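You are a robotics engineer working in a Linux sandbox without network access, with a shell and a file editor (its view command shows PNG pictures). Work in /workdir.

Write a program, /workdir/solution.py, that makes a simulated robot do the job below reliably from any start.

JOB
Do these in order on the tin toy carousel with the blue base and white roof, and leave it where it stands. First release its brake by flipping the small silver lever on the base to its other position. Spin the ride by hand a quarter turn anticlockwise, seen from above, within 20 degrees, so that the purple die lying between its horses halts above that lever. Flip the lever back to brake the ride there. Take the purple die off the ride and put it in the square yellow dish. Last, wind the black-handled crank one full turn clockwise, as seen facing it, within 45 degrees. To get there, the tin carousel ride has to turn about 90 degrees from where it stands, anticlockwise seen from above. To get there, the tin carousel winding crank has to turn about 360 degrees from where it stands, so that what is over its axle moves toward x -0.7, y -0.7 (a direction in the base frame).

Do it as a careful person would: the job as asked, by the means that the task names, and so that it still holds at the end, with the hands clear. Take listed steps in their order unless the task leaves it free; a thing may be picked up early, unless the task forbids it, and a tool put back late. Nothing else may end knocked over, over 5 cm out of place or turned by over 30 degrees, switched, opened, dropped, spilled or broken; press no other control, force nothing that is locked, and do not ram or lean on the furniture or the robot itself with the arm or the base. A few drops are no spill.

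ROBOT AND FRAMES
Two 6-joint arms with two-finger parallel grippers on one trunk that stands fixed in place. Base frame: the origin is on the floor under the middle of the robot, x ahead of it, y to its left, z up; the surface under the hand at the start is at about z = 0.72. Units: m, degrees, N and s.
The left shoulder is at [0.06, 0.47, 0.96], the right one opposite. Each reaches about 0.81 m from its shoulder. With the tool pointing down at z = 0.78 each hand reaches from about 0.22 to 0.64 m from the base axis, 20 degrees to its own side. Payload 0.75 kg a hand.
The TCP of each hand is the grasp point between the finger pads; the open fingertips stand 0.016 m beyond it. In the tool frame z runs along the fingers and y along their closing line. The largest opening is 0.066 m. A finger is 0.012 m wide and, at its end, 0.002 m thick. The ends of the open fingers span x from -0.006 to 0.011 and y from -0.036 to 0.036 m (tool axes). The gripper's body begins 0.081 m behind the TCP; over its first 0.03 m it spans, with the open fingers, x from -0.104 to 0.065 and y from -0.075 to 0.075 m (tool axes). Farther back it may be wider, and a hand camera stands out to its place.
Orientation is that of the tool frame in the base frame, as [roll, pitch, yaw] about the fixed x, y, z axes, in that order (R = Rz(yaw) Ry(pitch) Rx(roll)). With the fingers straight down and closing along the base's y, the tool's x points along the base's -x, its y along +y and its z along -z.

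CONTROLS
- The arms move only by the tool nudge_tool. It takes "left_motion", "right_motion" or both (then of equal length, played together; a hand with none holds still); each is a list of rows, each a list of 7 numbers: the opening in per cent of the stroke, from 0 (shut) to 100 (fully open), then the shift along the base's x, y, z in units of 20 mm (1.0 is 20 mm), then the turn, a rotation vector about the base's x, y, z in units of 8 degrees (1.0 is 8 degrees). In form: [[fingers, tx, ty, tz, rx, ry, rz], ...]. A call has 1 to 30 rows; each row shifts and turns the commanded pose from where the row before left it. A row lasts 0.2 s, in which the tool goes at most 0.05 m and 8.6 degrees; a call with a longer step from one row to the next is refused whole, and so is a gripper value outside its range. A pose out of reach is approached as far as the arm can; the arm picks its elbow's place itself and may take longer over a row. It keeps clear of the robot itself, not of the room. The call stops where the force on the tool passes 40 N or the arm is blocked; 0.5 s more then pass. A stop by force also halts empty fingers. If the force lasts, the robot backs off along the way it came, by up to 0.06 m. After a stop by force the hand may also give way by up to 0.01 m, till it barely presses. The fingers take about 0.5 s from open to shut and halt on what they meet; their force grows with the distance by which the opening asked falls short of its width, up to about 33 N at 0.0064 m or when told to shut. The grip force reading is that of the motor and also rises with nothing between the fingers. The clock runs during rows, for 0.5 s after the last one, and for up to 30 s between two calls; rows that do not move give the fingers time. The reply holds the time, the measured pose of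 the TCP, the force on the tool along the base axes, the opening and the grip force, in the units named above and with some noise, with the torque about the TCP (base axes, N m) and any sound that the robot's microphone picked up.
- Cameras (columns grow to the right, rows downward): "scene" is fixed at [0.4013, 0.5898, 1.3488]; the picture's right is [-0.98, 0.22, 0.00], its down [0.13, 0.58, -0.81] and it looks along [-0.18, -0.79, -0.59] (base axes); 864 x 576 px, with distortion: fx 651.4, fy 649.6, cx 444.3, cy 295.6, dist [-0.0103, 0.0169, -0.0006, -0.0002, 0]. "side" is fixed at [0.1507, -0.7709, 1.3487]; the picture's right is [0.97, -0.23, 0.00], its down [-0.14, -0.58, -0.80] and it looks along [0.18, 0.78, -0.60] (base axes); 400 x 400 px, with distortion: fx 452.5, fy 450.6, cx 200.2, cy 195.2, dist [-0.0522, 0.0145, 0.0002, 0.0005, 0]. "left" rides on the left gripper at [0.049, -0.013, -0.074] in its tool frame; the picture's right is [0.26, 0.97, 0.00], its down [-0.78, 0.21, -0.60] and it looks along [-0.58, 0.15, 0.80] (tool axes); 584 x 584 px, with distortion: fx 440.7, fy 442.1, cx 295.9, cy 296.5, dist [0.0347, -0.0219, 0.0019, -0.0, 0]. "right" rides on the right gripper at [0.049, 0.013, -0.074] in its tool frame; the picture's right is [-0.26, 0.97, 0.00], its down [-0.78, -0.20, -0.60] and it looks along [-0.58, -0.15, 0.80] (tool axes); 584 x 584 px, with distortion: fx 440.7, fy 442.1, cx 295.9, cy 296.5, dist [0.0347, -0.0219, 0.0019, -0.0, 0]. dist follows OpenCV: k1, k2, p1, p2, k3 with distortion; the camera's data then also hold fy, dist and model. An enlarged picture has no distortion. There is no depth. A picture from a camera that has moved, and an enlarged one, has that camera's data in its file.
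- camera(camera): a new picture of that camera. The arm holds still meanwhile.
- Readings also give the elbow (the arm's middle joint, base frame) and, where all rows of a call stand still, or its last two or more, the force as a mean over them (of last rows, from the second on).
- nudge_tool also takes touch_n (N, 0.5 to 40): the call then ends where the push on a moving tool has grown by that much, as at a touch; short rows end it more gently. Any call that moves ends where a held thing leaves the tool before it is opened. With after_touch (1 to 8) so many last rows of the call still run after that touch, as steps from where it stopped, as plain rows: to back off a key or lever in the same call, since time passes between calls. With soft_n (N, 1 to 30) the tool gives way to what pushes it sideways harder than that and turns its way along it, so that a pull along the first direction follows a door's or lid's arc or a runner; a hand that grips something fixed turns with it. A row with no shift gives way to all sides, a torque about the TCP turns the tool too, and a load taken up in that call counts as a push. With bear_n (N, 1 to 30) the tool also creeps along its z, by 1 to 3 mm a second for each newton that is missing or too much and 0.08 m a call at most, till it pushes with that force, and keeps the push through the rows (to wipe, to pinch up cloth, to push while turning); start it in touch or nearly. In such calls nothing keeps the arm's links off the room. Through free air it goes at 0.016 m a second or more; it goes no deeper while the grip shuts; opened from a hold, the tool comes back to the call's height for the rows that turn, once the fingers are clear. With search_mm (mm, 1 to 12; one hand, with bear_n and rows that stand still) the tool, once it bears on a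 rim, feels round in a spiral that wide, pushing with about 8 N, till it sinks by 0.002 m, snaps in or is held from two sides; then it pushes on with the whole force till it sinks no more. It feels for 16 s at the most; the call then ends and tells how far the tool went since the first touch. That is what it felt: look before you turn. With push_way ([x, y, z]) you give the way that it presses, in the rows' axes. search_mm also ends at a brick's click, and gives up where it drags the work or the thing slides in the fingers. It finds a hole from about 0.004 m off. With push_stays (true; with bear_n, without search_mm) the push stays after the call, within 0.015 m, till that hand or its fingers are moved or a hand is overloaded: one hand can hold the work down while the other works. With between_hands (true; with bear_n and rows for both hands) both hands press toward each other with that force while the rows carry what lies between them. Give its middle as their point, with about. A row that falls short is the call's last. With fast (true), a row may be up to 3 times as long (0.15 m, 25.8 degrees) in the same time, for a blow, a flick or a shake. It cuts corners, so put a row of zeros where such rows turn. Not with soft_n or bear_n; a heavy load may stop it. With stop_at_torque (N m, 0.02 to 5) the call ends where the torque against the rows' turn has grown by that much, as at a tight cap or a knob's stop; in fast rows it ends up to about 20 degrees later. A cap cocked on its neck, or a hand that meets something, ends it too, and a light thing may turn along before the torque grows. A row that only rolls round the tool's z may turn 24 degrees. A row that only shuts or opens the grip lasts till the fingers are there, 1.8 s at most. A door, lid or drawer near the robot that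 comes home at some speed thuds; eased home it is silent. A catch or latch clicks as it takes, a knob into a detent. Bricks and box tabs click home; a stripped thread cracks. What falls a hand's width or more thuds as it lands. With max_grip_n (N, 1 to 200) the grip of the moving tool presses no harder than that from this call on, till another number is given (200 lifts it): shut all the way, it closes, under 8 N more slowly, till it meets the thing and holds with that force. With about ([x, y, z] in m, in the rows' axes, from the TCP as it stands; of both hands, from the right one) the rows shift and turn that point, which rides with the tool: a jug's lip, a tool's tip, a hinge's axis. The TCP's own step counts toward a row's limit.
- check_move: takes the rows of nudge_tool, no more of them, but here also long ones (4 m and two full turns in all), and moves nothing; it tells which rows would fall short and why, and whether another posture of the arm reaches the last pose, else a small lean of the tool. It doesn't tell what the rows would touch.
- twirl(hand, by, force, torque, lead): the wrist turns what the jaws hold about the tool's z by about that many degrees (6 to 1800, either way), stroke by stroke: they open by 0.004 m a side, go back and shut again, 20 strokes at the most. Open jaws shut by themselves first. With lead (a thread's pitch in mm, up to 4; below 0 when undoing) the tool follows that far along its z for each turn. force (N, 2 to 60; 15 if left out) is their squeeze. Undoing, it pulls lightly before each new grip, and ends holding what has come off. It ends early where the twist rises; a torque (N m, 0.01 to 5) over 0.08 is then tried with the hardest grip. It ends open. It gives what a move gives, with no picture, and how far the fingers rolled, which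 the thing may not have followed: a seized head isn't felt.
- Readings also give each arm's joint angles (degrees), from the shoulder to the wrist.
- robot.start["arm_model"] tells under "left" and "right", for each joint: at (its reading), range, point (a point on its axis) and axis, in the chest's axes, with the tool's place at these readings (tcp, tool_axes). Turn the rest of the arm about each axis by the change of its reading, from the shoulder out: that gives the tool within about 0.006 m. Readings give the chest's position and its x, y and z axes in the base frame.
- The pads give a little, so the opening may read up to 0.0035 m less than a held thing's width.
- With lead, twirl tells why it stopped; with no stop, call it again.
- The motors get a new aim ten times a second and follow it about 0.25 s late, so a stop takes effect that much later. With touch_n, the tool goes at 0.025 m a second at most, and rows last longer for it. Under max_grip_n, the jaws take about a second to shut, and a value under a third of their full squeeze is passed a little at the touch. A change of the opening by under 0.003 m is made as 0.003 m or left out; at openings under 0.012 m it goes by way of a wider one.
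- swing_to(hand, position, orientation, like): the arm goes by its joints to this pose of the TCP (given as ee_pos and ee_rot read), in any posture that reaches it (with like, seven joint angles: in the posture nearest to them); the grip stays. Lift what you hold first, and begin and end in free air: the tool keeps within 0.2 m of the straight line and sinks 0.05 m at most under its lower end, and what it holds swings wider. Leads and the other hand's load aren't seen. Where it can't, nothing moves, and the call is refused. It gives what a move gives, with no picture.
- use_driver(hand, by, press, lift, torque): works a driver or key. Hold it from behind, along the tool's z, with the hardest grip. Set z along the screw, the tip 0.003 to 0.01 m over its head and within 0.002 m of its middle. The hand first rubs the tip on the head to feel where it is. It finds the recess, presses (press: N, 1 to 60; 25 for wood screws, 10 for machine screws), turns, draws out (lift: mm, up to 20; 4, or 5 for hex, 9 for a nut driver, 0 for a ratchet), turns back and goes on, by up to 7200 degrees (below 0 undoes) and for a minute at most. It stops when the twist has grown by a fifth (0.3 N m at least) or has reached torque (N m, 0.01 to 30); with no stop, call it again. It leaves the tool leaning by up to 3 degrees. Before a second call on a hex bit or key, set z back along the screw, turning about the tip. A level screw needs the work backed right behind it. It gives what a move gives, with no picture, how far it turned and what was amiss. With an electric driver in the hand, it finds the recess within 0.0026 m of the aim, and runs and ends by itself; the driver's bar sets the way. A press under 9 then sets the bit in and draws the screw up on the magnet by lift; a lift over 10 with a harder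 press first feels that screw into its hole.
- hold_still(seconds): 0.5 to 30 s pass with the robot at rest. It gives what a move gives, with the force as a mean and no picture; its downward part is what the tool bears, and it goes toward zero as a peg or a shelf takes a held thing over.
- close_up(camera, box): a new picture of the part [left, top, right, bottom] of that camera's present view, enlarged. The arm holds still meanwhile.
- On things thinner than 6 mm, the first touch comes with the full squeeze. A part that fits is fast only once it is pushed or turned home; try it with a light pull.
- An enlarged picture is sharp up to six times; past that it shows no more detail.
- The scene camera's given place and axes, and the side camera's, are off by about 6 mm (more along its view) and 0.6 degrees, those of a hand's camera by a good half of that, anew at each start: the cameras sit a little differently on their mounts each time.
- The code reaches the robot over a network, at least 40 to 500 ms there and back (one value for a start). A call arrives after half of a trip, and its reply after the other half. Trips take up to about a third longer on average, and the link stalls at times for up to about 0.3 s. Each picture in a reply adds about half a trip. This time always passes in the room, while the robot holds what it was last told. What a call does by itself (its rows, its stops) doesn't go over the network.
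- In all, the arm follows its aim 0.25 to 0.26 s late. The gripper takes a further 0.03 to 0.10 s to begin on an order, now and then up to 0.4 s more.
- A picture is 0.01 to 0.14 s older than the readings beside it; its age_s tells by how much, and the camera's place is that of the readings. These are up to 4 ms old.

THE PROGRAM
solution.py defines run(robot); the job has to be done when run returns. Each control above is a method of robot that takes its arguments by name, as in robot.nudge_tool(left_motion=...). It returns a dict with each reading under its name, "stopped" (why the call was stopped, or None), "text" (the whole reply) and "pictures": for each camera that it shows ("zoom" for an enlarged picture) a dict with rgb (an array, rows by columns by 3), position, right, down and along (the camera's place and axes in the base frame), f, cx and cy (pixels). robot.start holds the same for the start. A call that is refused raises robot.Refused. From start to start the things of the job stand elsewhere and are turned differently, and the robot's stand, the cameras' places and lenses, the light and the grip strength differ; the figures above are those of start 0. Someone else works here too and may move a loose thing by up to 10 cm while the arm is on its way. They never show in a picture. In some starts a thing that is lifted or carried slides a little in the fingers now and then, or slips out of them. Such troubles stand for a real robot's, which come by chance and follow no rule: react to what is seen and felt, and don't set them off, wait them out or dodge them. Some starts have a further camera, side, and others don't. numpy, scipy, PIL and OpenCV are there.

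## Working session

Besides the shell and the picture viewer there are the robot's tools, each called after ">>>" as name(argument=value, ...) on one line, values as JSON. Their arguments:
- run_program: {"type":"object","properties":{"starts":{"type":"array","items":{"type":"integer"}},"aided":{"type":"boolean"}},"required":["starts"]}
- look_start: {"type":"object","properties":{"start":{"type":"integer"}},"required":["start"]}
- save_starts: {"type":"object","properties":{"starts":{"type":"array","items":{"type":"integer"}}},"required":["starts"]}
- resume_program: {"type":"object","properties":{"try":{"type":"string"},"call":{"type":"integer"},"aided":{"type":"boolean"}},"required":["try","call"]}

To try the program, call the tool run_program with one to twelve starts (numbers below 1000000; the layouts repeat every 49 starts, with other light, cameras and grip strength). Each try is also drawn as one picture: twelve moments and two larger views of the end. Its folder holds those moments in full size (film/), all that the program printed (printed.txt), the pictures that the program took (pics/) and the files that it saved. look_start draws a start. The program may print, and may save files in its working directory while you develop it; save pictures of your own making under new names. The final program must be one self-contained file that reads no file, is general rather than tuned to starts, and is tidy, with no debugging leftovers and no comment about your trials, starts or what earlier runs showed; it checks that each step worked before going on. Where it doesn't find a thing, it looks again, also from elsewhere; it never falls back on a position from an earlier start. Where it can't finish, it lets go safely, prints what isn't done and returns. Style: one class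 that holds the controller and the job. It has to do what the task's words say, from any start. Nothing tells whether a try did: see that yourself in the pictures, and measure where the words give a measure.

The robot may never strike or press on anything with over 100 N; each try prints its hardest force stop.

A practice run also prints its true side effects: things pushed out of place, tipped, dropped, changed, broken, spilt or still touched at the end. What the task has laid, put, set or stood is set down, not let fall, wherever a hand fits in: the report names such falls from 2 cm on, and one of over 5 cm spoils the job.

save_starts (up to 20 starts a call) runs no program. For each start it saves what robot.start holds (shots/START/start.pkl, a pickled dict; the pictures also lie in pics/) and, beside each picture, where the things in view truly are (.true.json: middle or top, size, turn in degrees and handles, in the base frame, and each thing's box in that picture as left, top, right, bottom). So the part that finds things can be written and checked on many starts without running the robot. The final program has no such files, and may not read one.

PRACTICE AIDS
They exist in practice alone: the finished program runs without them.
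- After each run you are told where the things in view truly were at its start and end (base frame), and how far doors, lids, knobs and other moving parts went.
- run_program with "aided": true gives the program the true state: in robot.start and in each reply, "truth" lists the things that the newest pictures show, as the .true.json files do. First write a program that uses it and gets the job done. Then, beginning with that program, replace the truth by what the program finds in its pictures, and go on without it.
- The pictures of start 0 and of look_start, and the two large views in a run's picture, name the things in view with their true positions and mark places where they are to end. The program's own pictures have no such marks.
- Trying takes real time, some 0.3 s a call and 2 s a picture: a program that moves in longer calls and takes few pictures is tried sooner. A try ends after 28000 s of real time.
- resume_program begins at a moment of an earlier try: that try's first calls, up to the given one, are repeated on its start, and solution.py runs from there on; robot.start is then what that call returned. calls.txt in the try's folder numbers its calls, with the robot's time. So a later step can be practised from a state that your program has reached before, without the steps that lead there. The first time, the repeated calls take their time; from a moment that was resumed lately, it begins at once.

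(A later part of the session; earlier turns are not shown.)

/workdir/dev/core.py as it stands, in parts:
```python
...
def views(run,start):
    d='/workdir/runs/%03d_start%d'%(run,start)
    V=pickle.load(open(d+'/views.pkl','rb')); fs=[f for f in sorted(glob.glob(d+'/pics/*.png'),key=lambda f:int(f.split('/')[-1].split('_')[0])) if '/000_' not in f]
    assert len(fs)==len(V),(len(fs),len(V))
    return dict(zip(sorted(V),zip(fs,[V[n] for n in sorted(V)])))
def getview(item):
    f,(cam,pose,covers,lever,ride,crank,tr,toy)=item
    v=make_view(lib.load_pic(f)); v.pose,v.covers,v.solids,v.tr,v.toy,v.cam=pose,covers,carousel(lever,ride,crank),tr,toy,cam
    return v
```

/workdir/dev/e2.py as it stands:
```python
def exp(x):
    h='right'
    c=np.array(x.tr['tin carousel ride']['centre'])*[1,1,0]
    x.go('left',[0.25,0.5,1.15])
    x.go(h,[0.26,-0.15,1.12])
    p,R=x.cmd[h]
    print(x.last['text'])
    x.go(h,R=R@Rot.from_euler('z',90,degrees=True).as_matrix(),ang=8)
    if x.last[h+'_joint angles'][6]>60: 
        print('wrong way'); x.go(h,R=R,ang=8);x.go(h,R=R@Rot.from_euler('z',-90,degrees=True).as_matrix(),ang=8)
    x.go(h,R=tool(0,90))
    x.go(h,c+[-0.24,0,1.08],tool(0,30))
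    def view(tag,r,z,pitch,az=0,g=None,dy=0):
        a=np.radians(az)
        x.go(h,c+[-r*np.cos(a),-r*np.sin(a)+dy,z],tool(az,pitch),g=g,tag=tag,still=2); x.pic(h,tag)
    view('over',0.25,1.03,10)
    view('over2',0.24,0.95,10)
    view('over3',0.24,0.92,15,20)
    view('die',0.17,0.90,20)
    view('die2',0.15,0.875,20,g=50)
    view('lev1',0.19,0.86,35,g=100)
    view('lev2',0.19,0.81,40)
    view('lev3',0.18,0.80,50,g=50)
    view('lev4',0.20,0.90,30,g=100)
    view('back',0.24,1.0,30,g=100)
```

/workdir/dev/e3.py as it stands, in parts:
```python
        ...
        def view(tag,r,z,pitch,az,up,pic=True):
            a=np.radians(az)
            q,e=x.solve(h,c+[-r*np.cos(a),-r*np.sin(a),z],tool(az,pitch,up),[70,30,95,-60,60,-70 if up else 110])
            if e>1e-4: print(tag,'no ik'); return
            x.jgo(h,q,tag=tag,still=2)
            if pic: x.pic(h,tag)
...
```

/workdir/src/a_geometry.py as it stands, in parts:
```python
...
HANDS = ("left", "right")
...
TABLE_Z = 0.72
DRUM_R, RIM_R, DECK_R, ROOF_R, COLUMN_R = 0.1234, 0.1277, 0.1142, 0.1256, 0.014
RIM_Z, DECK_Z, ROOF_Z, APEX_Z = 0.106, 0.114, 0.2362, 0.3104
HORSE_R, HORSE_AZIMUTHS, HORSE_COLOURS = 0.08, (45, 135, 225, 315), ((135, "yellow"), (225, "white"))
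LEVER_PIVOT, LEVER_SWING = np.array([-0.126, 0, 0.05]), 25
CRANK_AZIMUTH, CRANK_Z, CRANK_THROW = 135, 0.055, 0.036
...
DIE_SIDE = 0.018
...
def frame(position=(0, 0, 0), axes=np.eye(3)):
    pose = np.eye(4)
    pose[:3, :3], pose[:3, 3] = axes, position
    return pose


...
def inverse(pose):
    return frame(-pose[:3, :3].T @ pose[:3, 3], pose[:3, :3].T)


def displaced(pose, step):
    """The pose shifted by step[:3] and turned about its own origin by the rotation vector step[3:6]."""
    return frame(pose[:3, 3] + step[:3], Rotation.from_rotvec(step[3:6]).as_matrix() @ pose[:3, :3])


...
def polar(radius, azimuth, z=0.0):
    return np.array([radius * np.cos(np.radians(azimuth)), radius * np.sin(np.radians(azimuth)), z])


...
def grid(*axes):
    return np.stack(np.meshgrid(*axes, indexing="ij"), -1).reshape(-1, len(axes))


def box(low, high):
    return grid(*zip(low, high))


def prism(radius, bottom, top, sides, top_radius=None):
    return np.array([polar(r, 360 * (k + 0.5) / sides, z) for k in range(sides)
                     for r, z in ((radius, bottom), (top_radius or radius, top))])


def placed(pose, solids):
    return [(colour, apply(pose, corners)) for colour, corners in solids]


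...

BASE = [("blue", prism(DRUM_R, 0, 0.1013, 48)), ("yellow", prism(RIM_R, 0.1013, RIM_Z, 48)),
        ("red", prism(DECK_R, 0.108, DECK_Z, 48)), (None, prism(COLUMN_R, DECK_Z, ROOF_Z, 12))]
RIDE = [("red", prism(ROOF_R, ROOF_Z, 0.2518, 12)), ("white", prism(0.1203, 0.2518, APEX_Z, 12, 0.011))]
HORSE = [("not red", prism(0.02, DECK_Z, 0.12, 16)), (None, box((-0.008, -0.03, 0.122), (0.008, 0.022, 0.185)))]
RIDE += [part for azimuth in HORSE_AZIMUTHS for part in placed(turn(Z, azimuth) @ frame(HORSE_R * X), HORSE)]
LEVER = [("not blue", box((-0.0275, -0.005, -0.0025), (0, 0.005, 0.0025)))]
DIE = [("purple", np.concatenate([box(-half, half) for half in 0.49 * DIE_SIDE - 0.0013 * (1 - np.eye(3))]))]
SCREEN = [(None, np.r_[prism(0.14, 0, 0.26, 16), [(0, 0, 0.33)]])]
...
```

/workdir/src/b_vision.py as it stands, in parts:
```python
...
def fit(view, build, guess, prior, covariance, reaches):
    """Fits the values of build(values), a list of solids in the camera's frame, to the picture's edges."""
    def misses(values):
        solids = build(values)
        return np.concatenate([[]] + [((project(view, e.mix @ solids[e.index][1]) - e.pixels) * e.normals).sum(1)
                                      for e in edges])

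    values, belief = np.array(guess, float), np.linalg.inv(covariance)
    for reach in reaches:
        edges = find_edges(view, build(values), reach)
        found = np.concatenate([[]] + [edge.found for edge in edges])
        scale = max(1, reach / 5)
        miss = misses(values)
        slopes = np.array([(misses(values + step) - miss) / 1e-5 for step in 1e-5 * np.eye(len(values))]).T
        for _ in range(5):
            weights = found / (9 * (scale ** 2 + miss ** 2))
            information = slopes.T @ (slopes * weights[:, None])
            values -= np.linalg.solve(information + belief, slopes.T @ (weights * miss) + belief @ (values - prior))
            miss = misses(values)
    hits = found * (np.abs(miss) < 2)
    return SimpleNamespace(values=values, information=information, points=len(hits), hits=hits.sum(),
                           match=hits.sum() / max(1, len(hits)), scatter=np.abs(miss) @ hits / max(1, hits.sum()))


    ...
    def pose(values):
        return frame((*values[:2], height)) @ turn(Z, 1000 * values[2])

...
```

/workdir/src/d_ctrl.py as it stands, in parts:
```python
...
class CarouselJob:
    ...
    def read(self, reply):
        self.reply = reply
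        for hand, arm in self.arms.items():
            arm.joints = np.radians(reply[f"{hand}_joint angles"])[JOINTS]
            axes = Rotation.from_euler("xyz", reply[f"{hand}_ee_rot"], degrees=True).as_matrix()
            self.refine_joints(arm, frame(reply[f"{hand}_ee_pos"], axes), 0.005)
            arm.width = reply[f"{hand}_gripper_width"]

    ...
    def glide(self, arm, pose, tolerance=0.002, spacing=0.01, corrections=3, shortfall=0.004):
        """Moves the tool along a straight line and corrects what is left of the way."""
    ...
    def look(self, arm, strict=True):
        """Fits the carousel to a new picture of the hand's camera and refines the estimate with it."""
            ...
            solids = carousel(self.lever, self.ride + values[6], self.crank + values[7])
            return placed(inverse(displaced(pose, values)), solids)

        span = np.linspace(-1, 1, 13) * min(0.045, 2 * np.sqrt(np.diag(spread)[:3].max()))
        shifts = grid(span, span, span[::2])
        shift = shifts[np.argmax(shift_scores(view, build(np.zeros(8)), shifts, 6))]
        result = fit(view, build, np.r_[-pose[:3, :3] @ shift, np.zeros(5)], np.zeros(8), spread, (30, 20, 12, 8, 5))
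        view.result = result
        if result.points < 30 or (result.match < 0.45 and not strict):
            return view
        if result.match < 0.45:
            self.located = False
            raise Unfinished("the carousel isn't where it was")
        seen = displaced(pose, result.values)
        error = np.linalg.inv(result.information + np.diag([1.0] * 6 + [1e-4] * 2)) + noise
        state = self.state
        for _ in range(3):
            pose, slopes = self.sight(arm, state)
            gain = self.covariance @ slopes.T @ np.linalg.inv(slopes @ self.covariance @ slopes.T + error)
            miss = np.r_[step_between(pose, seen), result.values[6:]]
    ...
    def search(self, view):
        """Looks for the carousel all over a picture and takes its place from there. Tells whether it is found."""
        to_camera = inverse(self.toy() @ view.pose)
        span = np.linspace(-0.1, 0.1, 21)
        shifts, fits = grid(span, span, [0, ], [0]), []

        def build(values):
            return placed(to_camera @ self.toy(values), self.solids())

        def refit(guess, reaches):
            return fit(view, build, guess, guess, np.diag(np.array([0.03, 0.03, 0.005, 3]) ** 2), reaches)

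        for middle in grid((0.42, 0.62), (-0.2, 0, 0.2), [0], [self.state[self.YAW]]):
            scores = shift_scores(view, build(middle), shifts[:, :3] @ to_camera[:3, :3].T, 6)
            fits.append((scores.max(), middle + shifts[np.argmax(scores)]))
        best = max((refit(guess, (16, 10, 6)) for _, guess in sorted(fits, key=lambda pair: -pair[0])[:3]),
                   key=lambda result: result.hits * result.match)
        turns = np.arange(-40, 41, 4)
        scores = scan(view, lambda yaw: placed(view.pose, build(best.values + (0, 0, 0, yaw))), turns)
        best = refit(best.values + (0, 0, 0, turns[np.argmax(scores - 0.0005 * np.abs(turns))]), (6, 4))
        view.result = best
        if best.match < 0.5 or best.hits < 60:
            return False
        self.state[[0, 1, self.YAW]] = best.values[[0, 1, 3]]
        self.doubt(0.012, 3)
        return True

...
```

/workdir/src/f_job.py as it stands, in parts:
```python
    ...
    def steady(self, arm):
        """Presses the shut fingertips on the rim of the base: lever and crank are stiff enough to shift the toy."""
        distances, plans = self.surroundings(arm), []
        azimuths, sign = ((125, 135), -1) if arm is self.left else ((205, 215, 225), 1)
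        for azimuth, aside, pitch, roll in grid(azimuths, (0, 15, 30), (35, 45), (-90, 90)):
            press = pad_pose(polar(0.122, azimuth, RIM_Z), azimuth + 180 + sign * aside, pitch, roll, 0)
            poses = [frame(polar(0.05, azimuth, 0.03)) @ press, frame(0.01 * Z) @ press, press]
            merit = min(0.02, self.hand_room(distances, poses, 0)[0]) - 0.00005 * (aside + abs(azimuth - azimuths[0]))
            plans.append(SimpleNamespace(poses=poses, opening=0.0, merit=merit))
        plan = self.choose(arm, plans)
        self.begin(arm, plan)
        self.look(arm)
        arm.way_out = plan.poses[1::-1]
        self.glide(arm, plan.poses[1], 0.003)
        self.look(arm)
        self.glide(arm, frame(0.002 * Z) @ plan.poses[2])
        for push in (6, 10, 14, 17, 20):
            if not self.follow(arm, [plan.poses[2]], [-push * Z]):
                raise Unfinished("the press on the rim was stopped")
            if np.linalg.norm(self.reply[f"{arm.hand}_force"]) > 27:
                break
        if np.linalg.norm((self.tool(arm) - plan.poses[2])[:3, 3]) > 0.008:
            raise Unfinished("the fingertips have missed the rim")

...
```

```bash
cd /workdir/src; sed -n 145,205p d_ctrl.py; cat x_debug.py; cat mk.sh e0.py e2.py; cat ../dev/t41.py; cat ../dev/core.py; cat ../dev/tr.sh
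```

```text
            pose = forward(arm, command)
            try:
                self.read(self.robot.swing_to(
                    hand=arm.hand, position=pose[:3, 3].tolist(), like=np.insert(np.degrees(command), 2, 0).tolist(),
                    orientation=Rotation.from_matrix(pose[:3, :3]).as_euler("xyz", degrees=True).tolist()))
            except self.robot.Refused:
                if longest < 0.3:
                    raise
                self.swing(arm, stop, longest / 2.5)
                continue
            if self.reply["stopped"] or np.abs(command - arm.joints)[:3].max() > 0.12:
                arm.command, arm.other.command = arm.joints, arm.other.joints
                raise Unfinished(f"the {arm.hand} arm was stopped on its way")
            arm.command = command

    # ------------------------------------------------------------ planning

    def surroundings(self, arm, crank=True):
        """A function that gives the distances of points from all that this arm must keep clear of."""
        toy, other = self.toy(), arm.other
        hand = cKDTree(apply(self.tool(other), np.r_[HAND_BODY, finger_points(other.opening)]))
        links = cKDTree(apply(inverse(toy), link_points(other, self.true_joints(other))))

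        def distances(points):
            return np.min([points[:, 2], box_distance(apply(toy, points), *ROBOT_STAND),
                           carousel_distance(points, self.crank if crank else None), horse_distance(points, self.ride),
                           hand.query(points, distance_upper_bound=0.1)[0] - 0.025,
                           links.query(points, distance_upper_bound=0.15)[0] - 0.06], 0)

        return distances

    @staticmethod
    def hand_room(distances, poses, opening):
        """The least distances of the hand's body and of its fingers from the surroundings."""
        return [distances(np.concatenate([apply(pose, points) for pose in poses])).min()
                for points in (HAND_BODY, finger_points(opening))]

    def link_room(self, arm, distances, joints):
        return distances(apply(inverse(self.toy()), link_points(arm, joints))).min() - LINK_R

    def travel(self, arm, goal):
        """Swings to true joint positions, by way of up to two others where the direct way isn't clear."""
        start, distances = self.true_joints(arm), self.surroundings(arm)

        def room(joints):
            pose = inverse(self.toy()) @ forward(arm, joints)
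            return min(self.link_room(arm, distances, joints), *self.hand_room(distances, [pose], arm.opening))

        def clear(first, second, wanted):
            return all(room(joints) >= min([wanted] + [gap - 0.003 + wanted * np.abs(joints - end).max() for end, gap in ends])
                       for joints in np.linspace(first, second, int(np.abs(second - first).max() / 0.08) + 3)[1:-1])

        def detour(share, size):
            joints = start + (goal - start) * share
            tool, points, axes = chain(arm, joints)
            outward = polar(1, azimuth_of((tool - self.toy())[:3, 3]))
            sizes = self.random.uniform(0, size, 3) * np.r_[1, self.random.integers(0, 2, 2)]
            shift = sizes @ [Z, -tool[:3, 2], outward] + self.random.normal(0, size / 10, 3)
            slopes = np.cross(axes[:3], tool[:3, 3] - points[:3]).T
            return joints + np.r_[np.linalg.lstsq(slopes, shift, rcond=None)[0].clip(-0.8, 0.8), 0, 0, 0]


# ================================================================ debug
import pickle,time,traceback
np.set_printoptions(precision=4,suppress=True,linewidth=170)
RESUME=None
LOG=open('trace.txt','w')
def say(*a): print(*a,file=LOG,flush=True)
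def draw(view,solids,im=None):
    if im is None: im=view.rgb[:,:,::-1].copy()
    sol=placed(inverse(view.pose),[(c or 'x',v) for c,v in solids])
    for e in outlines(view,sol,3):
        for u in e.pixels.round().astype(int): im[u[1],u[0]]=(0,255,0) if e.colour!='x' else (255,255,0)
    return im
class Spy:
    def __init__(s,robot):
        s.r=robot; s.start=robot.start if RESUME is None else pickle.load(open('/workdir/shots/%d/start.pkl'%RESUME,'rb')); s.Refused=robot.Refused; s.tr={}; s.n=0; s.log=[]; s.keep(robot.start)
    def keep(s,r):
        for t in r.get('truth',[]): s.tr[t['name']]=t
    def __getattr__(s,k):
        def call(**kw):
            try: r=getattr(s.r,k)(**kw)
            except s.Refused as e: say('   REFUSED',k,str(e)[:300]); raise
            s.n+=1; s.keep(r)
            s.log.append((k,kw,{a:b for a,b in r.items() if a!='pictures'}))
            if r.get('stopped'): say('   STOPPED',s.n,r['stopped'][:110])
            if r.get('heard'): say('   HEARD',s.n,r['heard'])
            return r
        return call
    def truth(s):
        try: return '| T lev %.0f ride %.1f crank %.0f c %s y %.0f'%(s.tr['tin carousel brake lever']['now'],s.tr['tin carousel ride']['now'],s.tr['tin carousel winding crank']['now'],s.tr['tin carousel ride']['centre'][:2],s.tr['tin carousel']['yaw']+135)
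        except KeyError: return ''
class Dev(CarouselJob):
    def __init__(s,robot):
        s.views={}; s.last_view=None
        super().__init__(Spy(robot))
    def take_view(s,camera):
        v=super().take_view(camera); s.last_view=v; v.n=s.robot.n; s.views[v.n]=(camera,v.pose,v.covers,s.lever,s.ride,s.crank,dict(s.robot.tr),s.toy()); s.snap(v); return v
    def look(s,arm,**k):
        before=s.tool(arm)
        try: return super().look(arm,**k)
        finally:
            w=s.last_view; d=step_between(before,s.tool(arm)); s.views[w.n]=(arm.hand,w.pose,w.covers,s.lever,s.ride,s.crank,dict(s.robot.tr),s.toy())
            say(' look',s.robot.n,arm.hand[0],'m %.2f h %d'%(w.result.match,w.result.hits),'jump',(d[:3]*1e3).round(1),'%.1f'%np.degrees(np.linalg.norm(d[3:])),'ride %.1f crank %.0f yaw %.1f'%(s.ride,s.crank,s.state[3]),s.robot.truth())
            s.snap(w)
    def read_lever(s,v):
        try: super().read_lever(v)
        finally: say('  parts lever',s.lever,np.round(v.lever_scores,2),'ride %.2f/%.2f'%(v.ride_scores.max(),np.median(v.ride_scores)),np.round(v.quarter_scores,1))
    def read_crank(s,v):
        try: super().read_crank(v)
        finally: say('  parts Crank %.2f/%.2f'%(v.crank_scores.max(),np.median(v.crank_scores)),'ride %.2f/%.2f'%(v.ride_scores.max(),np.median(v.ride_scores)),np.round(v.quarter_scores,1))
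    def spot_die(s,v,near=None):
        d=super().spot_die(v,near); t=s.robot.tr.get('game die')
        if d is None: say('  die none',v.n)
        else:
            say('  die',v.n,(d[:3,3]*1e3).round(1),'yaw %.0f sc %.2f'%(azimuth_of(d[:3,0])%90,v.score),'' if t is None else 'T %s yaw %.0f'%((apply(inverse(s.truetoy()),t['centre'])*1e3).round(0),(t['yaw']-s.state[3])%90)); s.snap(v,placed(d,DIE))
        return d
    def spot_dish(s,v):
        d=super().spot_dish(v); t=s.robot.tr.get('finished badge dish')
        if d is None: say('  dish none',v.n)
        else: say('  dish',v.n,(d[:3,3]*1e3).round(1),'' if t is None else 'T %s'%(apply(inverse(s.truetoy()),t['centre'])*1e3).round(0)); s.snap(v,placed(d,DISH))
        return d
    def close_up(s,view,*a):
        v=super().close_up(view,*a); s.last_view=v; v.n=s.robot.n; s.views[v.n]=(view.camera,v.pose,v.covers,s.lever,s.ride,s.crank,dict(s.robot.tr),s.toy()); s.snap(v); return v
    def truetoy(s):
        try: return frame((*s.robot.tr['tin carousel ride']['centre'][:2],TABLE_Z))@turn(Z,s.robot.tr['tin carousel']['yaw']+135)
        except KeyError: return s.toy()
    def shows_dish(s,v,d):
        r=super().shows_dish(v,d); say('  overlap',v.n,r,'%d/%d'%v.overlap); s.snap(v,placed(d,DISH)); return r
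    def choose(s,arm,plans):
        t=time.process_time(); p=super().choose(arm,plans)
        say('  plan',arm.hand[0],len(plans),'%.1fs'%(time.process_time()-t),None if p is None else '%s merit %.1f score %.1f q %s'%(np.array(getattr(p,'name',())),p.merit*1e3,p.score*1e3,np.degrees(p.joints).round()))
        return p
    def glide(s,arm,pose,*a,**k):
        n=s.robot.n
        try: super().glide(arm,pose,*a,**k)
        finally: say('  glide',n,s.robot.n,arm.hand[0],'err',(step_between(pose,s.tool(arm))[:3]*1e3).round(1),s.forces(arm),s.robot.truth())
    def follow(s,arm,poses,pushes=None):
        r=super().follow(arm,poses,pushes)
        if pushes is not None: say('  push',s.robot.n,arm.hand[0],'%.0f'%np.linalg.norm(pushes[-1]),'err',(step_between(poses[-1],s.tool(arm))[:3]*1e3).round(0),s.forces(arm),s.robot.truth())
        return r
    def grip(s,arm,*a,**k):
        super().grip(arm,*a,**k); say('  grip',s.robot.n,arm.hand[0],s.forces(arm))
    def forces(s,arm): return 'F %s w %.1f g %.0f'%(np.round(s.reply[arm.hand+'_force']),arm.width*1e3,s.reply[arm.hand+'_grip_force'])
    def note(s,*w):
        if w[0]=='step': say('STEP',s.robot.n,w[1])
        else: say('     ',w[0],'%.0f'%s.crank,np.round(w[1:],1),'hold',np.round(s.reply['right_force']))
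    def recover(s):
        say('SETBACK',s.robot.n,traceback.format_exc().strip().split('\n')[-1]); super().recover()
        if s.robot.n>420: s.setbacks=9
    def snap(s,w,extra=()):
        w.extra=getattr(w,'extra',[])+list(extra)
        im=draw(w,s.solids()+w.extra)
        cv2.putText(im,'%d'%w.n,(5,25),0,0.8,(0,255,255),2); cv2.imwrite('v%03d.jpg'%w.n,im)
def resume(j):
    j.read(j.robot.r.start)
    for a in j.arms.values(): a.command=a.joints; a.opening=a.width
    j.robot.camera(camera='scene'); j.robot.camera(camera='side')
    t=j.robot.tr; j.state[:2]=t['tin carousel ride']['centre'][:2]; j.state[j.RIDE]=t['tin carousel ride']['now']; j.doubt(0.003,1); j.located=True
    j.first_lever,j.first_ride,j.first_crank=-25,0,0; j.table=frame(j.toy()[:3,3])
def run(robot):
    j=Dev(robot)
    try: exp(j)
    finally: pickle.dump(j.robot.log,open('log.pkl','wb')); pickle.dump(j.views,open('views.pkl','wb')); print('cpu %.0f'%time.process_time())
#!/bin/bash
cd /workdir/src; cat a_geometry.py b_vision.py c_kin.py d_ctrl.py f_job.py x_debug.py $1 > ../solution.py; python -m py_compile ../solution.py
def exp(j): j.run()
def exp(j):
    j.wind_crank=lambda: True
    j.run()
from core import *
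import sys
ims=[]
for run,s,n in eval(sys.argv[1]):
    v=getview(views(run,s)[n]); pose=v.pose
    build=lambda val: placed(inverse(displaced(pose,val)),v.solids)
    r=fit(v,build,np.zeros(6),np.zeros(6),np.diag([0.003**2]*3+[0.01**2]*3),(30,20,12,8,5))
    im=v.rgb[:,:,::-1].copy(); st={}
    sol=build(r.values)
    for e,o in zip(find_edges(v,sol,5),outlines(v,sol)):
        miss=((e.pixels-o.pixels)*o.normals).sum(1)
        for p,f,m in zip(o.pixels,e.found,miss): cv2.circle(im,tuple(p.round().astype(int)),2,(0,255,0) if f and abs(m)<2 else (0,255,255) if f else (0,0,255),-1)
        st[e.index]='%s %d/%d/%d'%(e.colour,(e.found&(abs(miss)<2)).sum(),e.found.sum(),len(miss))
    print(s,n,'%.2f'%r.match,(r.values*1e3).round(1),list(st.values())); ims.append(im)
cv2.imwrite('o.png',lib.mont(ims,2))
import sys,pickle,numpy as np
src=''.join(open('/workdir/src/'+f).read() for f in sys.argv_files) if hasattr(sys,'argv_files') else ''.join(open('/workdir/src/'+f).read() for f in ('a_geometry.py','b_vision.py','c_kin.py','d_ctrl.py','f_job.py'))
exec(compile(src,'core','exec'))
np.set_printoptions(precision=4,suppress=True,linewidth=190)
import lib
def job(s,place=True):
    j=CarouselJob(SimpleNamespace(start=lib.load_start(s)))
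    if place: j.state[:2]=lib.truth(s)['tin carousel ride']['centre'][:2]
    return j
import glob
def views(run,start):
    d='/workdir/runs/%03d_start%d'%(run,start)
    V=pickle.load(open(d+'/views.pkl','rb')); fs=[f for f in sorted(glob.glob(d+'/pics/*.png'),key=lambda f:int(f.split('/')[-1].split('_')[0])) if '/000_' not in f]
    assert len(fs)==len(V),(len(fs),len(V))
    return dict(zip(sorted(V),zip(fs,[V[n] for n in sorted(V)])))
def getview(item):
    f,(cam,pose,covers,lever,ride,crank,tr,toy)=item
    v=make_view(lib.load_pic(f)); v.pose,v.covers,v.solids,v.tr,v.toy,v.cam=pose,covers,carousel(lever,ride,crank),tr,toy,cam
    return v
#!/bin/bash
# tr.sh RUN START [from-step] [to-step]
f=$(printf "/workdir/runs/%03d_start%s/trace.txt" $1 $2)
if [ -n "$3" ]; then sed -n "/STEP.*$3/,/STEP.*${4:-zzzz}/p" $f; else cat $f; fi | sed -E 's/ +/ /g; s/\. / /g; s/\.\]/]/g; s/\[ /[/g; s/-0 /0 /g' | cut -c1-150
```

```bash
cd /workdir/src; python - <<'E'
import re
s=open('a_geometry.py').read()
s=s.replace('''def prism(radius''','''def rounded_box(low, high, chamfer):
    return np.concatenate([box(low + cut, high - cut) for cut in chamfer * (1 - np.eye(3))])


def prism(radius''')
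s=s.replace('''BASE = [("blue", prism(DRUM_R, 0, 0.1013, 48)), ("yellow", prism(RIM_R, 0.1013, RIM_Z, 48)),
        ("red", prism(DECK_R, 0.108, DECK_Z, 48))''','''BASE = [("blue", prism(DRUM_R, 0, 0.099, 48)), ("yellow", prism(RIM_R, 0.1008, RIM_Z, 48)),
        ("red", prism(DECK_R, 0.108, DECK_Z, 48))''')
s=s.replace("DRUM_R, RIM_R, DECK_R, ROOF_R, COLUMN_R = 0.1234, 0.1277, 0.1142, 0.1256, 0.014","DRUM_R, RIM_R, DECK_R, ROOF_R, COLUMN_R = 0.1239, 0.1278, 0.1143, 0.1256, 0.014")
s=s.replace("RIM_Z, DECK_Z, ROOF_Z, APEX_Z = 0.106, 0.114,","RIM_Z, DECK_Z, ROOF_Z, APEX_Z = 0.1062, 0.1138,")
s=s.replace('prism(0.02, DECK_Z, 0.12, 16)','prism(0.0193, DECK_Z, 0.1205, 16)')
s=s.replace('LEVER = [("not blue", box((-0.0275, -0.005, -0.0025), (0, 0.005, 0.0025)))]','LEVER = [("not blue", rounded_box((-0.0287, -0.0057, -0.003), (0.001, 0.0057, 0.003), 0.0012))]')
s=s.replace('''DIE = [("purple", np.concatenate([box(-half, half) for half in 0.49 * DIE_SIDE - 0.0013 * (1 - np.eye(3))]))]''','''DIE = [("purple", rounded_box([-0.49 * DIE_SIDE] * 3, [0.49 * DIE_SIDE] * 3, 0.0013))]''')
s=s.replace("np.array([-0.126, 0, 0.05]), 25","np.array([-0.126, 0, 0.0505]), 25")
open('a_geometry.py','w').write(s)
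s=open('b_vision.py').read()
s=s.replace('''        scale = max(1, reach / 5)
''','''        slack = np.concatenate([[]] + [np.maximum(1, 0.6 + 0.0004 * view.focal[0] / edge.points[:, 2]) for edge in edges])
        scale = np.maximum(slack, reach / 5)
''')
s=s.replace("hits = found * (np.abs(miss) < 2)","hits = found * (np.abs(miss) < 2 * slack)")
s=s.replace('''points=len(hits), hits=hits.sum(),
                           match=hits.sum() / max(1, len(hits)), scatter=np.abs(miss) @ hits / max(1, hits.sum()))''','''points=len(hits), hits=hits.sum(),
                           match=hits.sum() / max(1, len(hits)))''')
open('b_vision.py','w').write(s)
E
cd ../dev; cat > t43.py <<'E'
from core import *
import sys
rng=np.random.default_rng(0)
for run,s in eval(sys.argv[1]):
    V=views(run,s); out=[]
    for n,item in V.items():
        if item[1][0] not in HANDS or 'zoom' in item[0]: continue
        v=getview(item); pose=v.pose
        dist=np.linalg.norm(pose[:3,3]-(0,0,0.1))
        ms=[]
        for off in (0,0.04):
            d=polar(off,rng.uniform(0,360))
            build=lambda val: placed(inverse(displaced(pose,val))@frame(d),v.solids)
            r=fit(v,build,np.zeros(6),np.zeros(6),np.diag([0.003**2]*3+[0.01**2]*3),(30,20,12,8,5))
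            ms.append(r.match)
        out.append('%d%s:%.2f/%.2f'%(n,item[1][0][0],*ms))
    print(run,s,' '.join(out))
E
python t43.py "[(26,19),(26,30),(26,37),(26,14)]"
```

```text
26 19 7l:0.85/0.17 8l:0.85/0.12 14r:0.86/0.11 15r:0.86/0.15 19l:1.00/0.01 21l:0.98/0.04 31r:0.84/0.09 33r:0.58/0.20 46l:0.75/0.22 47l:0.77/0.22 53r:0.85/0.19 54r:0.86/0.11 58l:1.00/0.00 60l:0.98/0.02 71r:0.88/0.19 73r:0.60/0.29 86l:0.91/0.21 87l:0.91/0.15 93r:0.89/0.11 94r:0.89/0.13 98l:0.98/0.00 101l:0.89/0.00 112r:0.88/0.09 114r:0.62/0.42 128l:0.93/0.18 129l:0.93/0.16 136r:0.89/0.11 137r:0.88/0.17 141l:0.99/0.02 143l:0.89/0.17 155r:0.87/0.11 157r:0.59/0.24 170l:0.85/0.15 171l:0.84/0.20 177r:0.89/0.18 178r:0.89/0.06 182l:1.00/0.02 184l:0.98/0.00 195r:0.88/0.17 197r:0.59/0.27 211l:0.94/0.12 212l:0.94/0.18 220r:0.88/0.17 221r:0.86/0.19 225l:0.92/0.10 227l:0.96/0.07 237r:0.84/0.09 239r:0.58/0.17
26 30 6l:0.86/0.13 7l:0.86/0.15 12r:0.82/0.15 13r:0.82/0.10 17l:1.00/0.11 19l:0.92/0.07 31r:0.72/0.11 33r:0.56/0.09 47l:0.76/0.22 48l:0.76/0.25 54r:0.80/0.11 55r:0.79/0.17 59l:1.00/0.00 61l:0.95/0.17 72r:0.73/0.10 74r:0.53/0.15 88l:0.85/0.15 89l:0.84/0.13 95r:0.77/0.08 96r:0.79/0.14 100l:1.00/0.13 102l:0.99/0.00 114r:0.75/0.08 116r:0.52/0.19 130l:0.82/0.19 131l:0.82/0.17 137r:0.84/0.20 138r:0.84/0.19 142l:1.00/0.13 144l:0.96/0.00 153r:0.72/0.26 155r:0.53/0.11 169l:0.85/0.18 170l:0.86/0.12 176r:0.79/0.16 177r:0.78/0.08 181l:0.92/0.14 183l:0.76/0.01 194r:0.75/0.14 196r:0.53/0.33 211l:0.90/0.13 212l:0.90/0.14 219r:0.79/0.17 220r:0.79/0.15 224l:0.93/0.10 226l:0.72/0.00 234r:0.71/0.05 236r:0.55/0.14
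26 37 7l:0.90/0.10 8l:0.89/0.13 14r:0.85/0.15 15r:0.85/0.15 19l:0.95/0.19 21l:0.90/0.00 31r:0.79/0.12 36r:0.52/0.13 49l:0.80/0.12 50l:0.81/0.08 56r:0.83/0.17 57r:0.83/0.14 61l:0.99/0.08 63l:0.91/0.07 73r:0.80/0.19 75r:0.56/0.18 88l:0.86/0.11 89l:0.86/0.14 95r:0.84/0.13 96r:0.83/0.11 100l:0.99/0.06 102l:0.97/0.27 113r:0.81/0.08 115r:0.50/0.15 129l:0.89/0.11 130l:0.90/0.11 137r:0.84/0.14 138r:0.84/0.10 143l:0.73/0.04 145l:0.79/0.00 155r:0.82/0.08 157r:0.52/0.24 172l:0.93/0.08 173l:0.93/0.14 180r:0.91/0.22 181r:0.91/0.25 185l:0.99/0.05 187l:0.93/0.23 196r:0.80/0.15 198r:0.54/0.21 211l:0.85/0.20 212l:0.85/0.14 218r:0.83/0.13 219r:0.84/0.09 224l:1.00/0.01 226l:0.99/0.00 237r:0.82/0.09 239r:0.48/0.28
26 14 6l:0.85/0.09 7l:0.85/0.14 12r:0.91/0.10 13r:0.91/0.16 17l:1.00/0.03 19l:1.00/0.12 30r:0.91/0.03 32r:0.74/0.35 45l:0.95/0.19 46l:0.95/0.18 52r:0.91/0.14 53r:0.91/0.12 57l:1.00/0.00 59l:0.99/0.11 70r:0.91/0.09 72r:0.75/0.22 85l:0.93/0.12 86l:0.93/0.13 92r:0.91/0.14 93r:0.89/0.09 97l:0.99/0.00 100l:0.91/0.00 113r:0.92/0.17 116r:0.76/0.21 136r:0.90/0.10 137r:0.89/0.10 153r:0.90/0.16 154r:0.90/0.10 160r:0.88/0.09 162r:0.77/0.05 175r:0.91/0.12 176r:0.90/0.22 182r:0.00/0.00 185r:0.91/0.16 186r:0.92/0.13 196r:0.78/0.14 198r:0.60/0.08 200r:0.71/0.06 210r:0.00/0.00 216r:0.00/0.00
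```

```bash
cd /workdir/dev; python t41.py "[(26,19,33),(26,30,33),(26,37,36),(26,14,32)]"
```

```text
19 33 0.58 [-0.7 -2.2  0.3  0.4  5.   3. ] ['blue 30/30/62', 'yellow 4/45/54', 'red 17/17/17', 'not red 1/1/14', 'not blue 12/25/40', 'brown 11/11/14']
30 33 0.56 [-0.5 -2.3 -0.1 -5.7  5.6  1.2] ['blue 44/46/93', 'yellow 5/22/26', 'red 13/16/16', 'not red 0/4/13', 'not blue 19/26/41', 'brown 4/5/9']
37 36 0.52 [-0.8 -1.8 -0.1  1.8  4.4 -0.7] ['blue 24/24/68', 'yellow 5/52/61', 'red 15/15/15', 'not red 1/1/12', 'not blue 19/27/40', 'brown 13/13/13']
14 32 0.74 [ 0.2 -1.4 -1.1 -2.2 -1.4  6.2] ['blue 63/74/90', 'yellow 1/22/25', 'red 13/13/13', 'not red 1/1/11', 'not blue 26/31/43', 'brown 3/7/9']
```

View /workdir/dev/o.png

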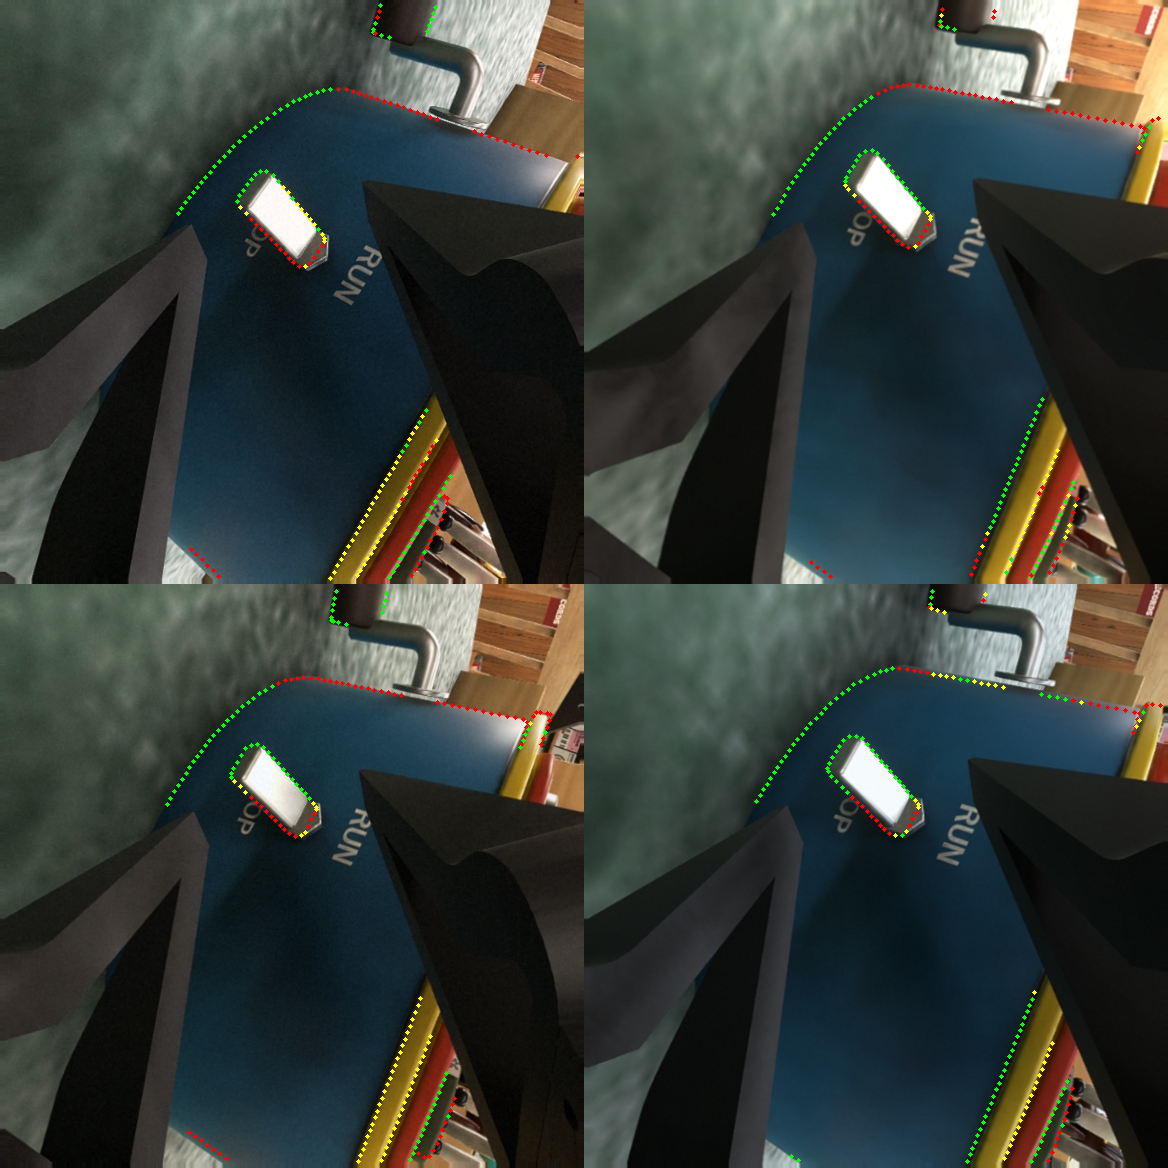

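```bash
cd /workdir/src; python - <<'E'
s=open('d_ctrl.py').read()
s=s.replace('''        if result.points < 30 or (result.match < 0.45 and not strict):
            return view
        if result.match < 0.45:
''','''        if result.points < 30 or (result.match < 0.42 and not strict):
            return view
        if result.match < 0.42:
''')
s=s.replace('''        shifts, fits = grid(span, span, [0, ], [0]), []''','''        shifts, fits = grid(span, span, [0], [0]), []''')
open('d_ctrl.py','w').write(s)
s=open('f_job.py').read()
s=s.replace('''        self.glide(arm, plan.poses[1], 0.003)
        self.look(arm)
''','''        self.glide(arm, plan.poses[1], 0.003)
        self.look(arm, strict=False)
''')
open('f_job.py','w').write(s)
E
grep -n "strict" *.py | grep -v "^e"; ./mk.sh e2.py
```

```text
d_ctrl.py:342:    def look(self, arm, strict=True):
d_ctrl.py:360:        if result.points < 30 or (result.match < 0.42 and not strict):
f_job.py:22:        self.look(arm, strict=False)
f_job.py:66:        self.look(arm, strict=False)
f_job.py:287:            view = self.look(arm, strict=not seen) if self.on_deck(planned[:3, 3]) else self.take_view(arm.hand)
f_job.py:382:        self.look(arm, strict=False)
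```

>>> run_program(starts=[19,30,37,17], aided=true)

```text
start 19: the program ran to its end; ended at 274 s after 155 calls; force stops 0; side effects: none; picture: runs/027_start19/film.png
truly, at the start (base frame, m): tin carousel brake lever middle [0.33, -0.049, 0.763], turned to -0.0 degrees (shut 0.0, open 50.0); tin carousel ride middle [0.47, -0.05, 0.95], turned to -0.0 degrees (shut 0.0, open 360.0); game die middle [0.487, -0.014, 0.843], turned -163.0 degrees; finished badge dish middle [0.427, -0.382, 0.732], turned -18.0 degrees; tin carousel winding crank middle [0.354, 0.066, 0.744], turned to 0.0 degrees (shut 0.0, open 360.0); tin carousel middle [0.47, -0.05, 0.773], turned -135.0 degrees; toy van middle [0.73, -0.23, 0.839], turned 8.0 degrees
truly, at the end (base frame, m): tin carousel brake lever middle [0.33, -0.048, 0.763], turned to -0.0 degrees (shut 0.0, open 50.0); tin carousel ride middle [0.47, -0.05, 0.95], turned to 92.4 degrees (shut 0.0, open 360.0); game die middle [0.422, -0.377, 0.733], turned 91.0 degrees; finished badge dish middle [0.427, -0.382, 0.732], turned -18.0 degrees; tin carousel winding crank middle [0.354, 0.066, 0.744], turned to 0.0 degrees (shut 0.0, open 360.0); toy truck middle [0.28, -0.61, 0.733], turned -140.0 degrees
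truly, parts that move: tin carousel brake lever turns from 0 (shut) to 50 (open) degrees: -0 at the start, -0 to 50 on the way, -0 at the end; tin carousel ride turns from 0 (shut) to 360 (open) degrees: -0 at the start, -0.9 to 92.4 on the way, 92.4 at the end; tin carousel winding crank turns from 0 (shut) to 360 (open) degrees: 0 at the start, 0 to 0 on the way, 0 at the end
The job is done.
cpu 23

start 30: the program ran to its end; ended at 247 s after 137 calls; force stops 0; side effects: none; picture: runs/027_start30/film.png
truly, at the start (base frame, m): tin carousel brake lever middle [0.38, -0.049, 0.763], turned to -0.0 degrees (shut 0.0, open 50.0); tin carousel ride middle [0.52, -0.05, 0.95], turned to 0.0 degrees (shut 0.0, open 360.0); game die middle [0.518, -0.018, 0.843], turned -140.0 degrees; finished badge dish middle [0.469, -0.416, 0.732], turned -95.0 degrees; tin carousel winding crank middle [0.404, 0.066, 0.744], turned to -0.0 degrees (shut 0.0, open 360.0); tin carousel middle [0.52, -0.05, 0.773], turned -135.0 degrees
truly, at the end (base frame, m): tin carousel brake lever middle [0.38, -0.049, 0.763], turned to -0.0 degrees (shut 0.0, open 50.0); tin carousel ride middle [0.52, -0.05, 0.95], turned to 88.1 degrees (shut 0.0, open 360.0); game die middle [0.477, -0.421, 0.733], turned 116.0 degrees; finished badge dish middle [0.469, -0.416, 0.732], turned -95.0 degrees; tin carousel winding crank middle [0.404, 0.065, 0.744], turned to 0.0 degrees (shut 0.0, open 360.0); toy truck middle [0.33, -0.61, 0.733], turned -140.0 degrees
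truly, parts that move: tin carousel brake lever turns from 0 (shut) to 50 (open) degrees: -0 at the start, -0 to 50 on the way, -0 at the end; tin carousel ride turns from 0 (shut) to 360 (open) degrees: 0 at the start, -1.6 to 88.1 on the way, 88.1 at the end; tin carousel winding crank turns from 0 (shut) to 360 (open) degrees: -0 at the start, -0 to -0 on the way, 0 at the end
The job is done.
cpu 23

start 37: the program ran to its end; ended at 288 s after 170 calls; force stops 0; side effects: none; picture: runs/027_start37/film.png
truly, at the start (base frame, m): tin carousel brake lever middle [0.38, 0.051, 0.763], turned to -0.0 degrees (shut 0.0, open 50.0); tin carousel ride middle [0.52, 0.05, 0.95], turned to 0.0 degrees (shut 0.0, open 360.0); game die middle [0.503, 0.08, 0.843], turned -42.0 degrees; finished badge dish middle [0.548, -0.294, 0.732], turned 129.0 degrees; tin carousel winding crank middle [0.404, 0.166, 0.744], turned to -0.0 degrees (shut 0.0, open 360.0); tin carousel middle [0.52, 0.05, 0.773], turned -135.0 degrees
truly, at the end (base frame, m): tin carousel brake lever middle [0.38, 0.051, 0.763], turned to -0.0 degrees (shut 0.0, open 50.0); tin carousel ride middle [0.52, 0.05, 0.95], turned to 85.3 degrees (shut 0.0, open 360.0); game die middle [0.549, -0.291, 0.733], turned -91.0 degrees; finished badge dish middle [0.549, -0.294, 0.732], turned 129.0 degrees; tin carousel winding crank middle [0.404, 0.166, 0.744], turned to -0.0 degrees (shut 0.0, open 360.0); toy truck middle [0.33, -0.51, 0.733], turned -140.0 degrees; toy robot middle [0.36, -0.67, 0.786], turned -90.0 degrees
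truly, parts that move: tin carousel brake lever turns from 0 (shut) to 50 (open) degrees: -0 at the start, -0 to 50 on the way, -0 at the end; tin carousel ride turns from 0 (shut) to 360 (open) degrees: 0 at the start, -1.6 to 89.2 on the way, 85.3 at the end; tin carousel winding crank turns from 0 (shut) to 360 (open) degrees: -0 at the start, -0 to -0 on the way, -0 at the end
The job is done.
cpu 28

start 17: the program ran to its end; ended at 327 s after 182 calls; force stops 0; side effects: none; picture: runs/027_start17/film.png
truly, at the start (base frame, m): tin carousel brake lever middle [0.38, 0.051, 0.763], turned to -0.0 degrees (shut 0.0, open 50.0); tin carousel ride middle [0.52, 0.05, 0.95], turned to 0.0 degrees (shut 0.0, open 360.0); game die middle [0.51, 0.074, 0.843], turned -145.0 degrees; finished badge dish middle [0.387, -0.341, 0.732], turned 43.0 degrees; tin carousel winding crank middle [0.404, 0.166, 0.744], turned to -0.0 degrees (shut 0.0, open 360.0); tin carousel middle [0.52, 0.05, 0.773], turned -135.0 degrees
truly, at the end (base frame, m): tin carousel brake lever middle [0.376, 0.055, 0.763], turned to -0.0 degrees (shut 0.0, open 50.0); tin carousel ride middle [0.516, 0.054, 0.95], turned to 88.1 degrees (shut 0.0, open 360.0); game die middle [0.384, -0.338, 0.733], turned -2.0 degrees; finished badge dish middle [0.387, -0.341, 0.732], turned 43.0 degrees; tin carousel winding crank middle [0.4, 0.17, 0.744], turned to 0.0 degrees (shut 0.0, open 360.0); toy truck middle [0.33, -0.51, 0.733], turned -140.0 degrees; toy robot middle [0.36, -0.67, 0.786], turned -90.0 degrees; soft dusting brush middle [0.48, -0.57, 0.74], turned -90.0 degrees
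truly, parts that move: tin carousel brake lever turns from 0 (shut) to 50 (open) degrees: -0 at the start, -0 to 50 on the way, -0 at the end; tin carousel ride turns from 0 (shut) to 360 (open) degrees: 0 at the start, -1.5 to 95 on the way, 88.1 at the end; tin carousel winding crank turns from 0 (shut) to 360 (open) degrees: -0 at the start, -0 to -0 on the way, 0 at the end
The job is done.
cpu 30
```

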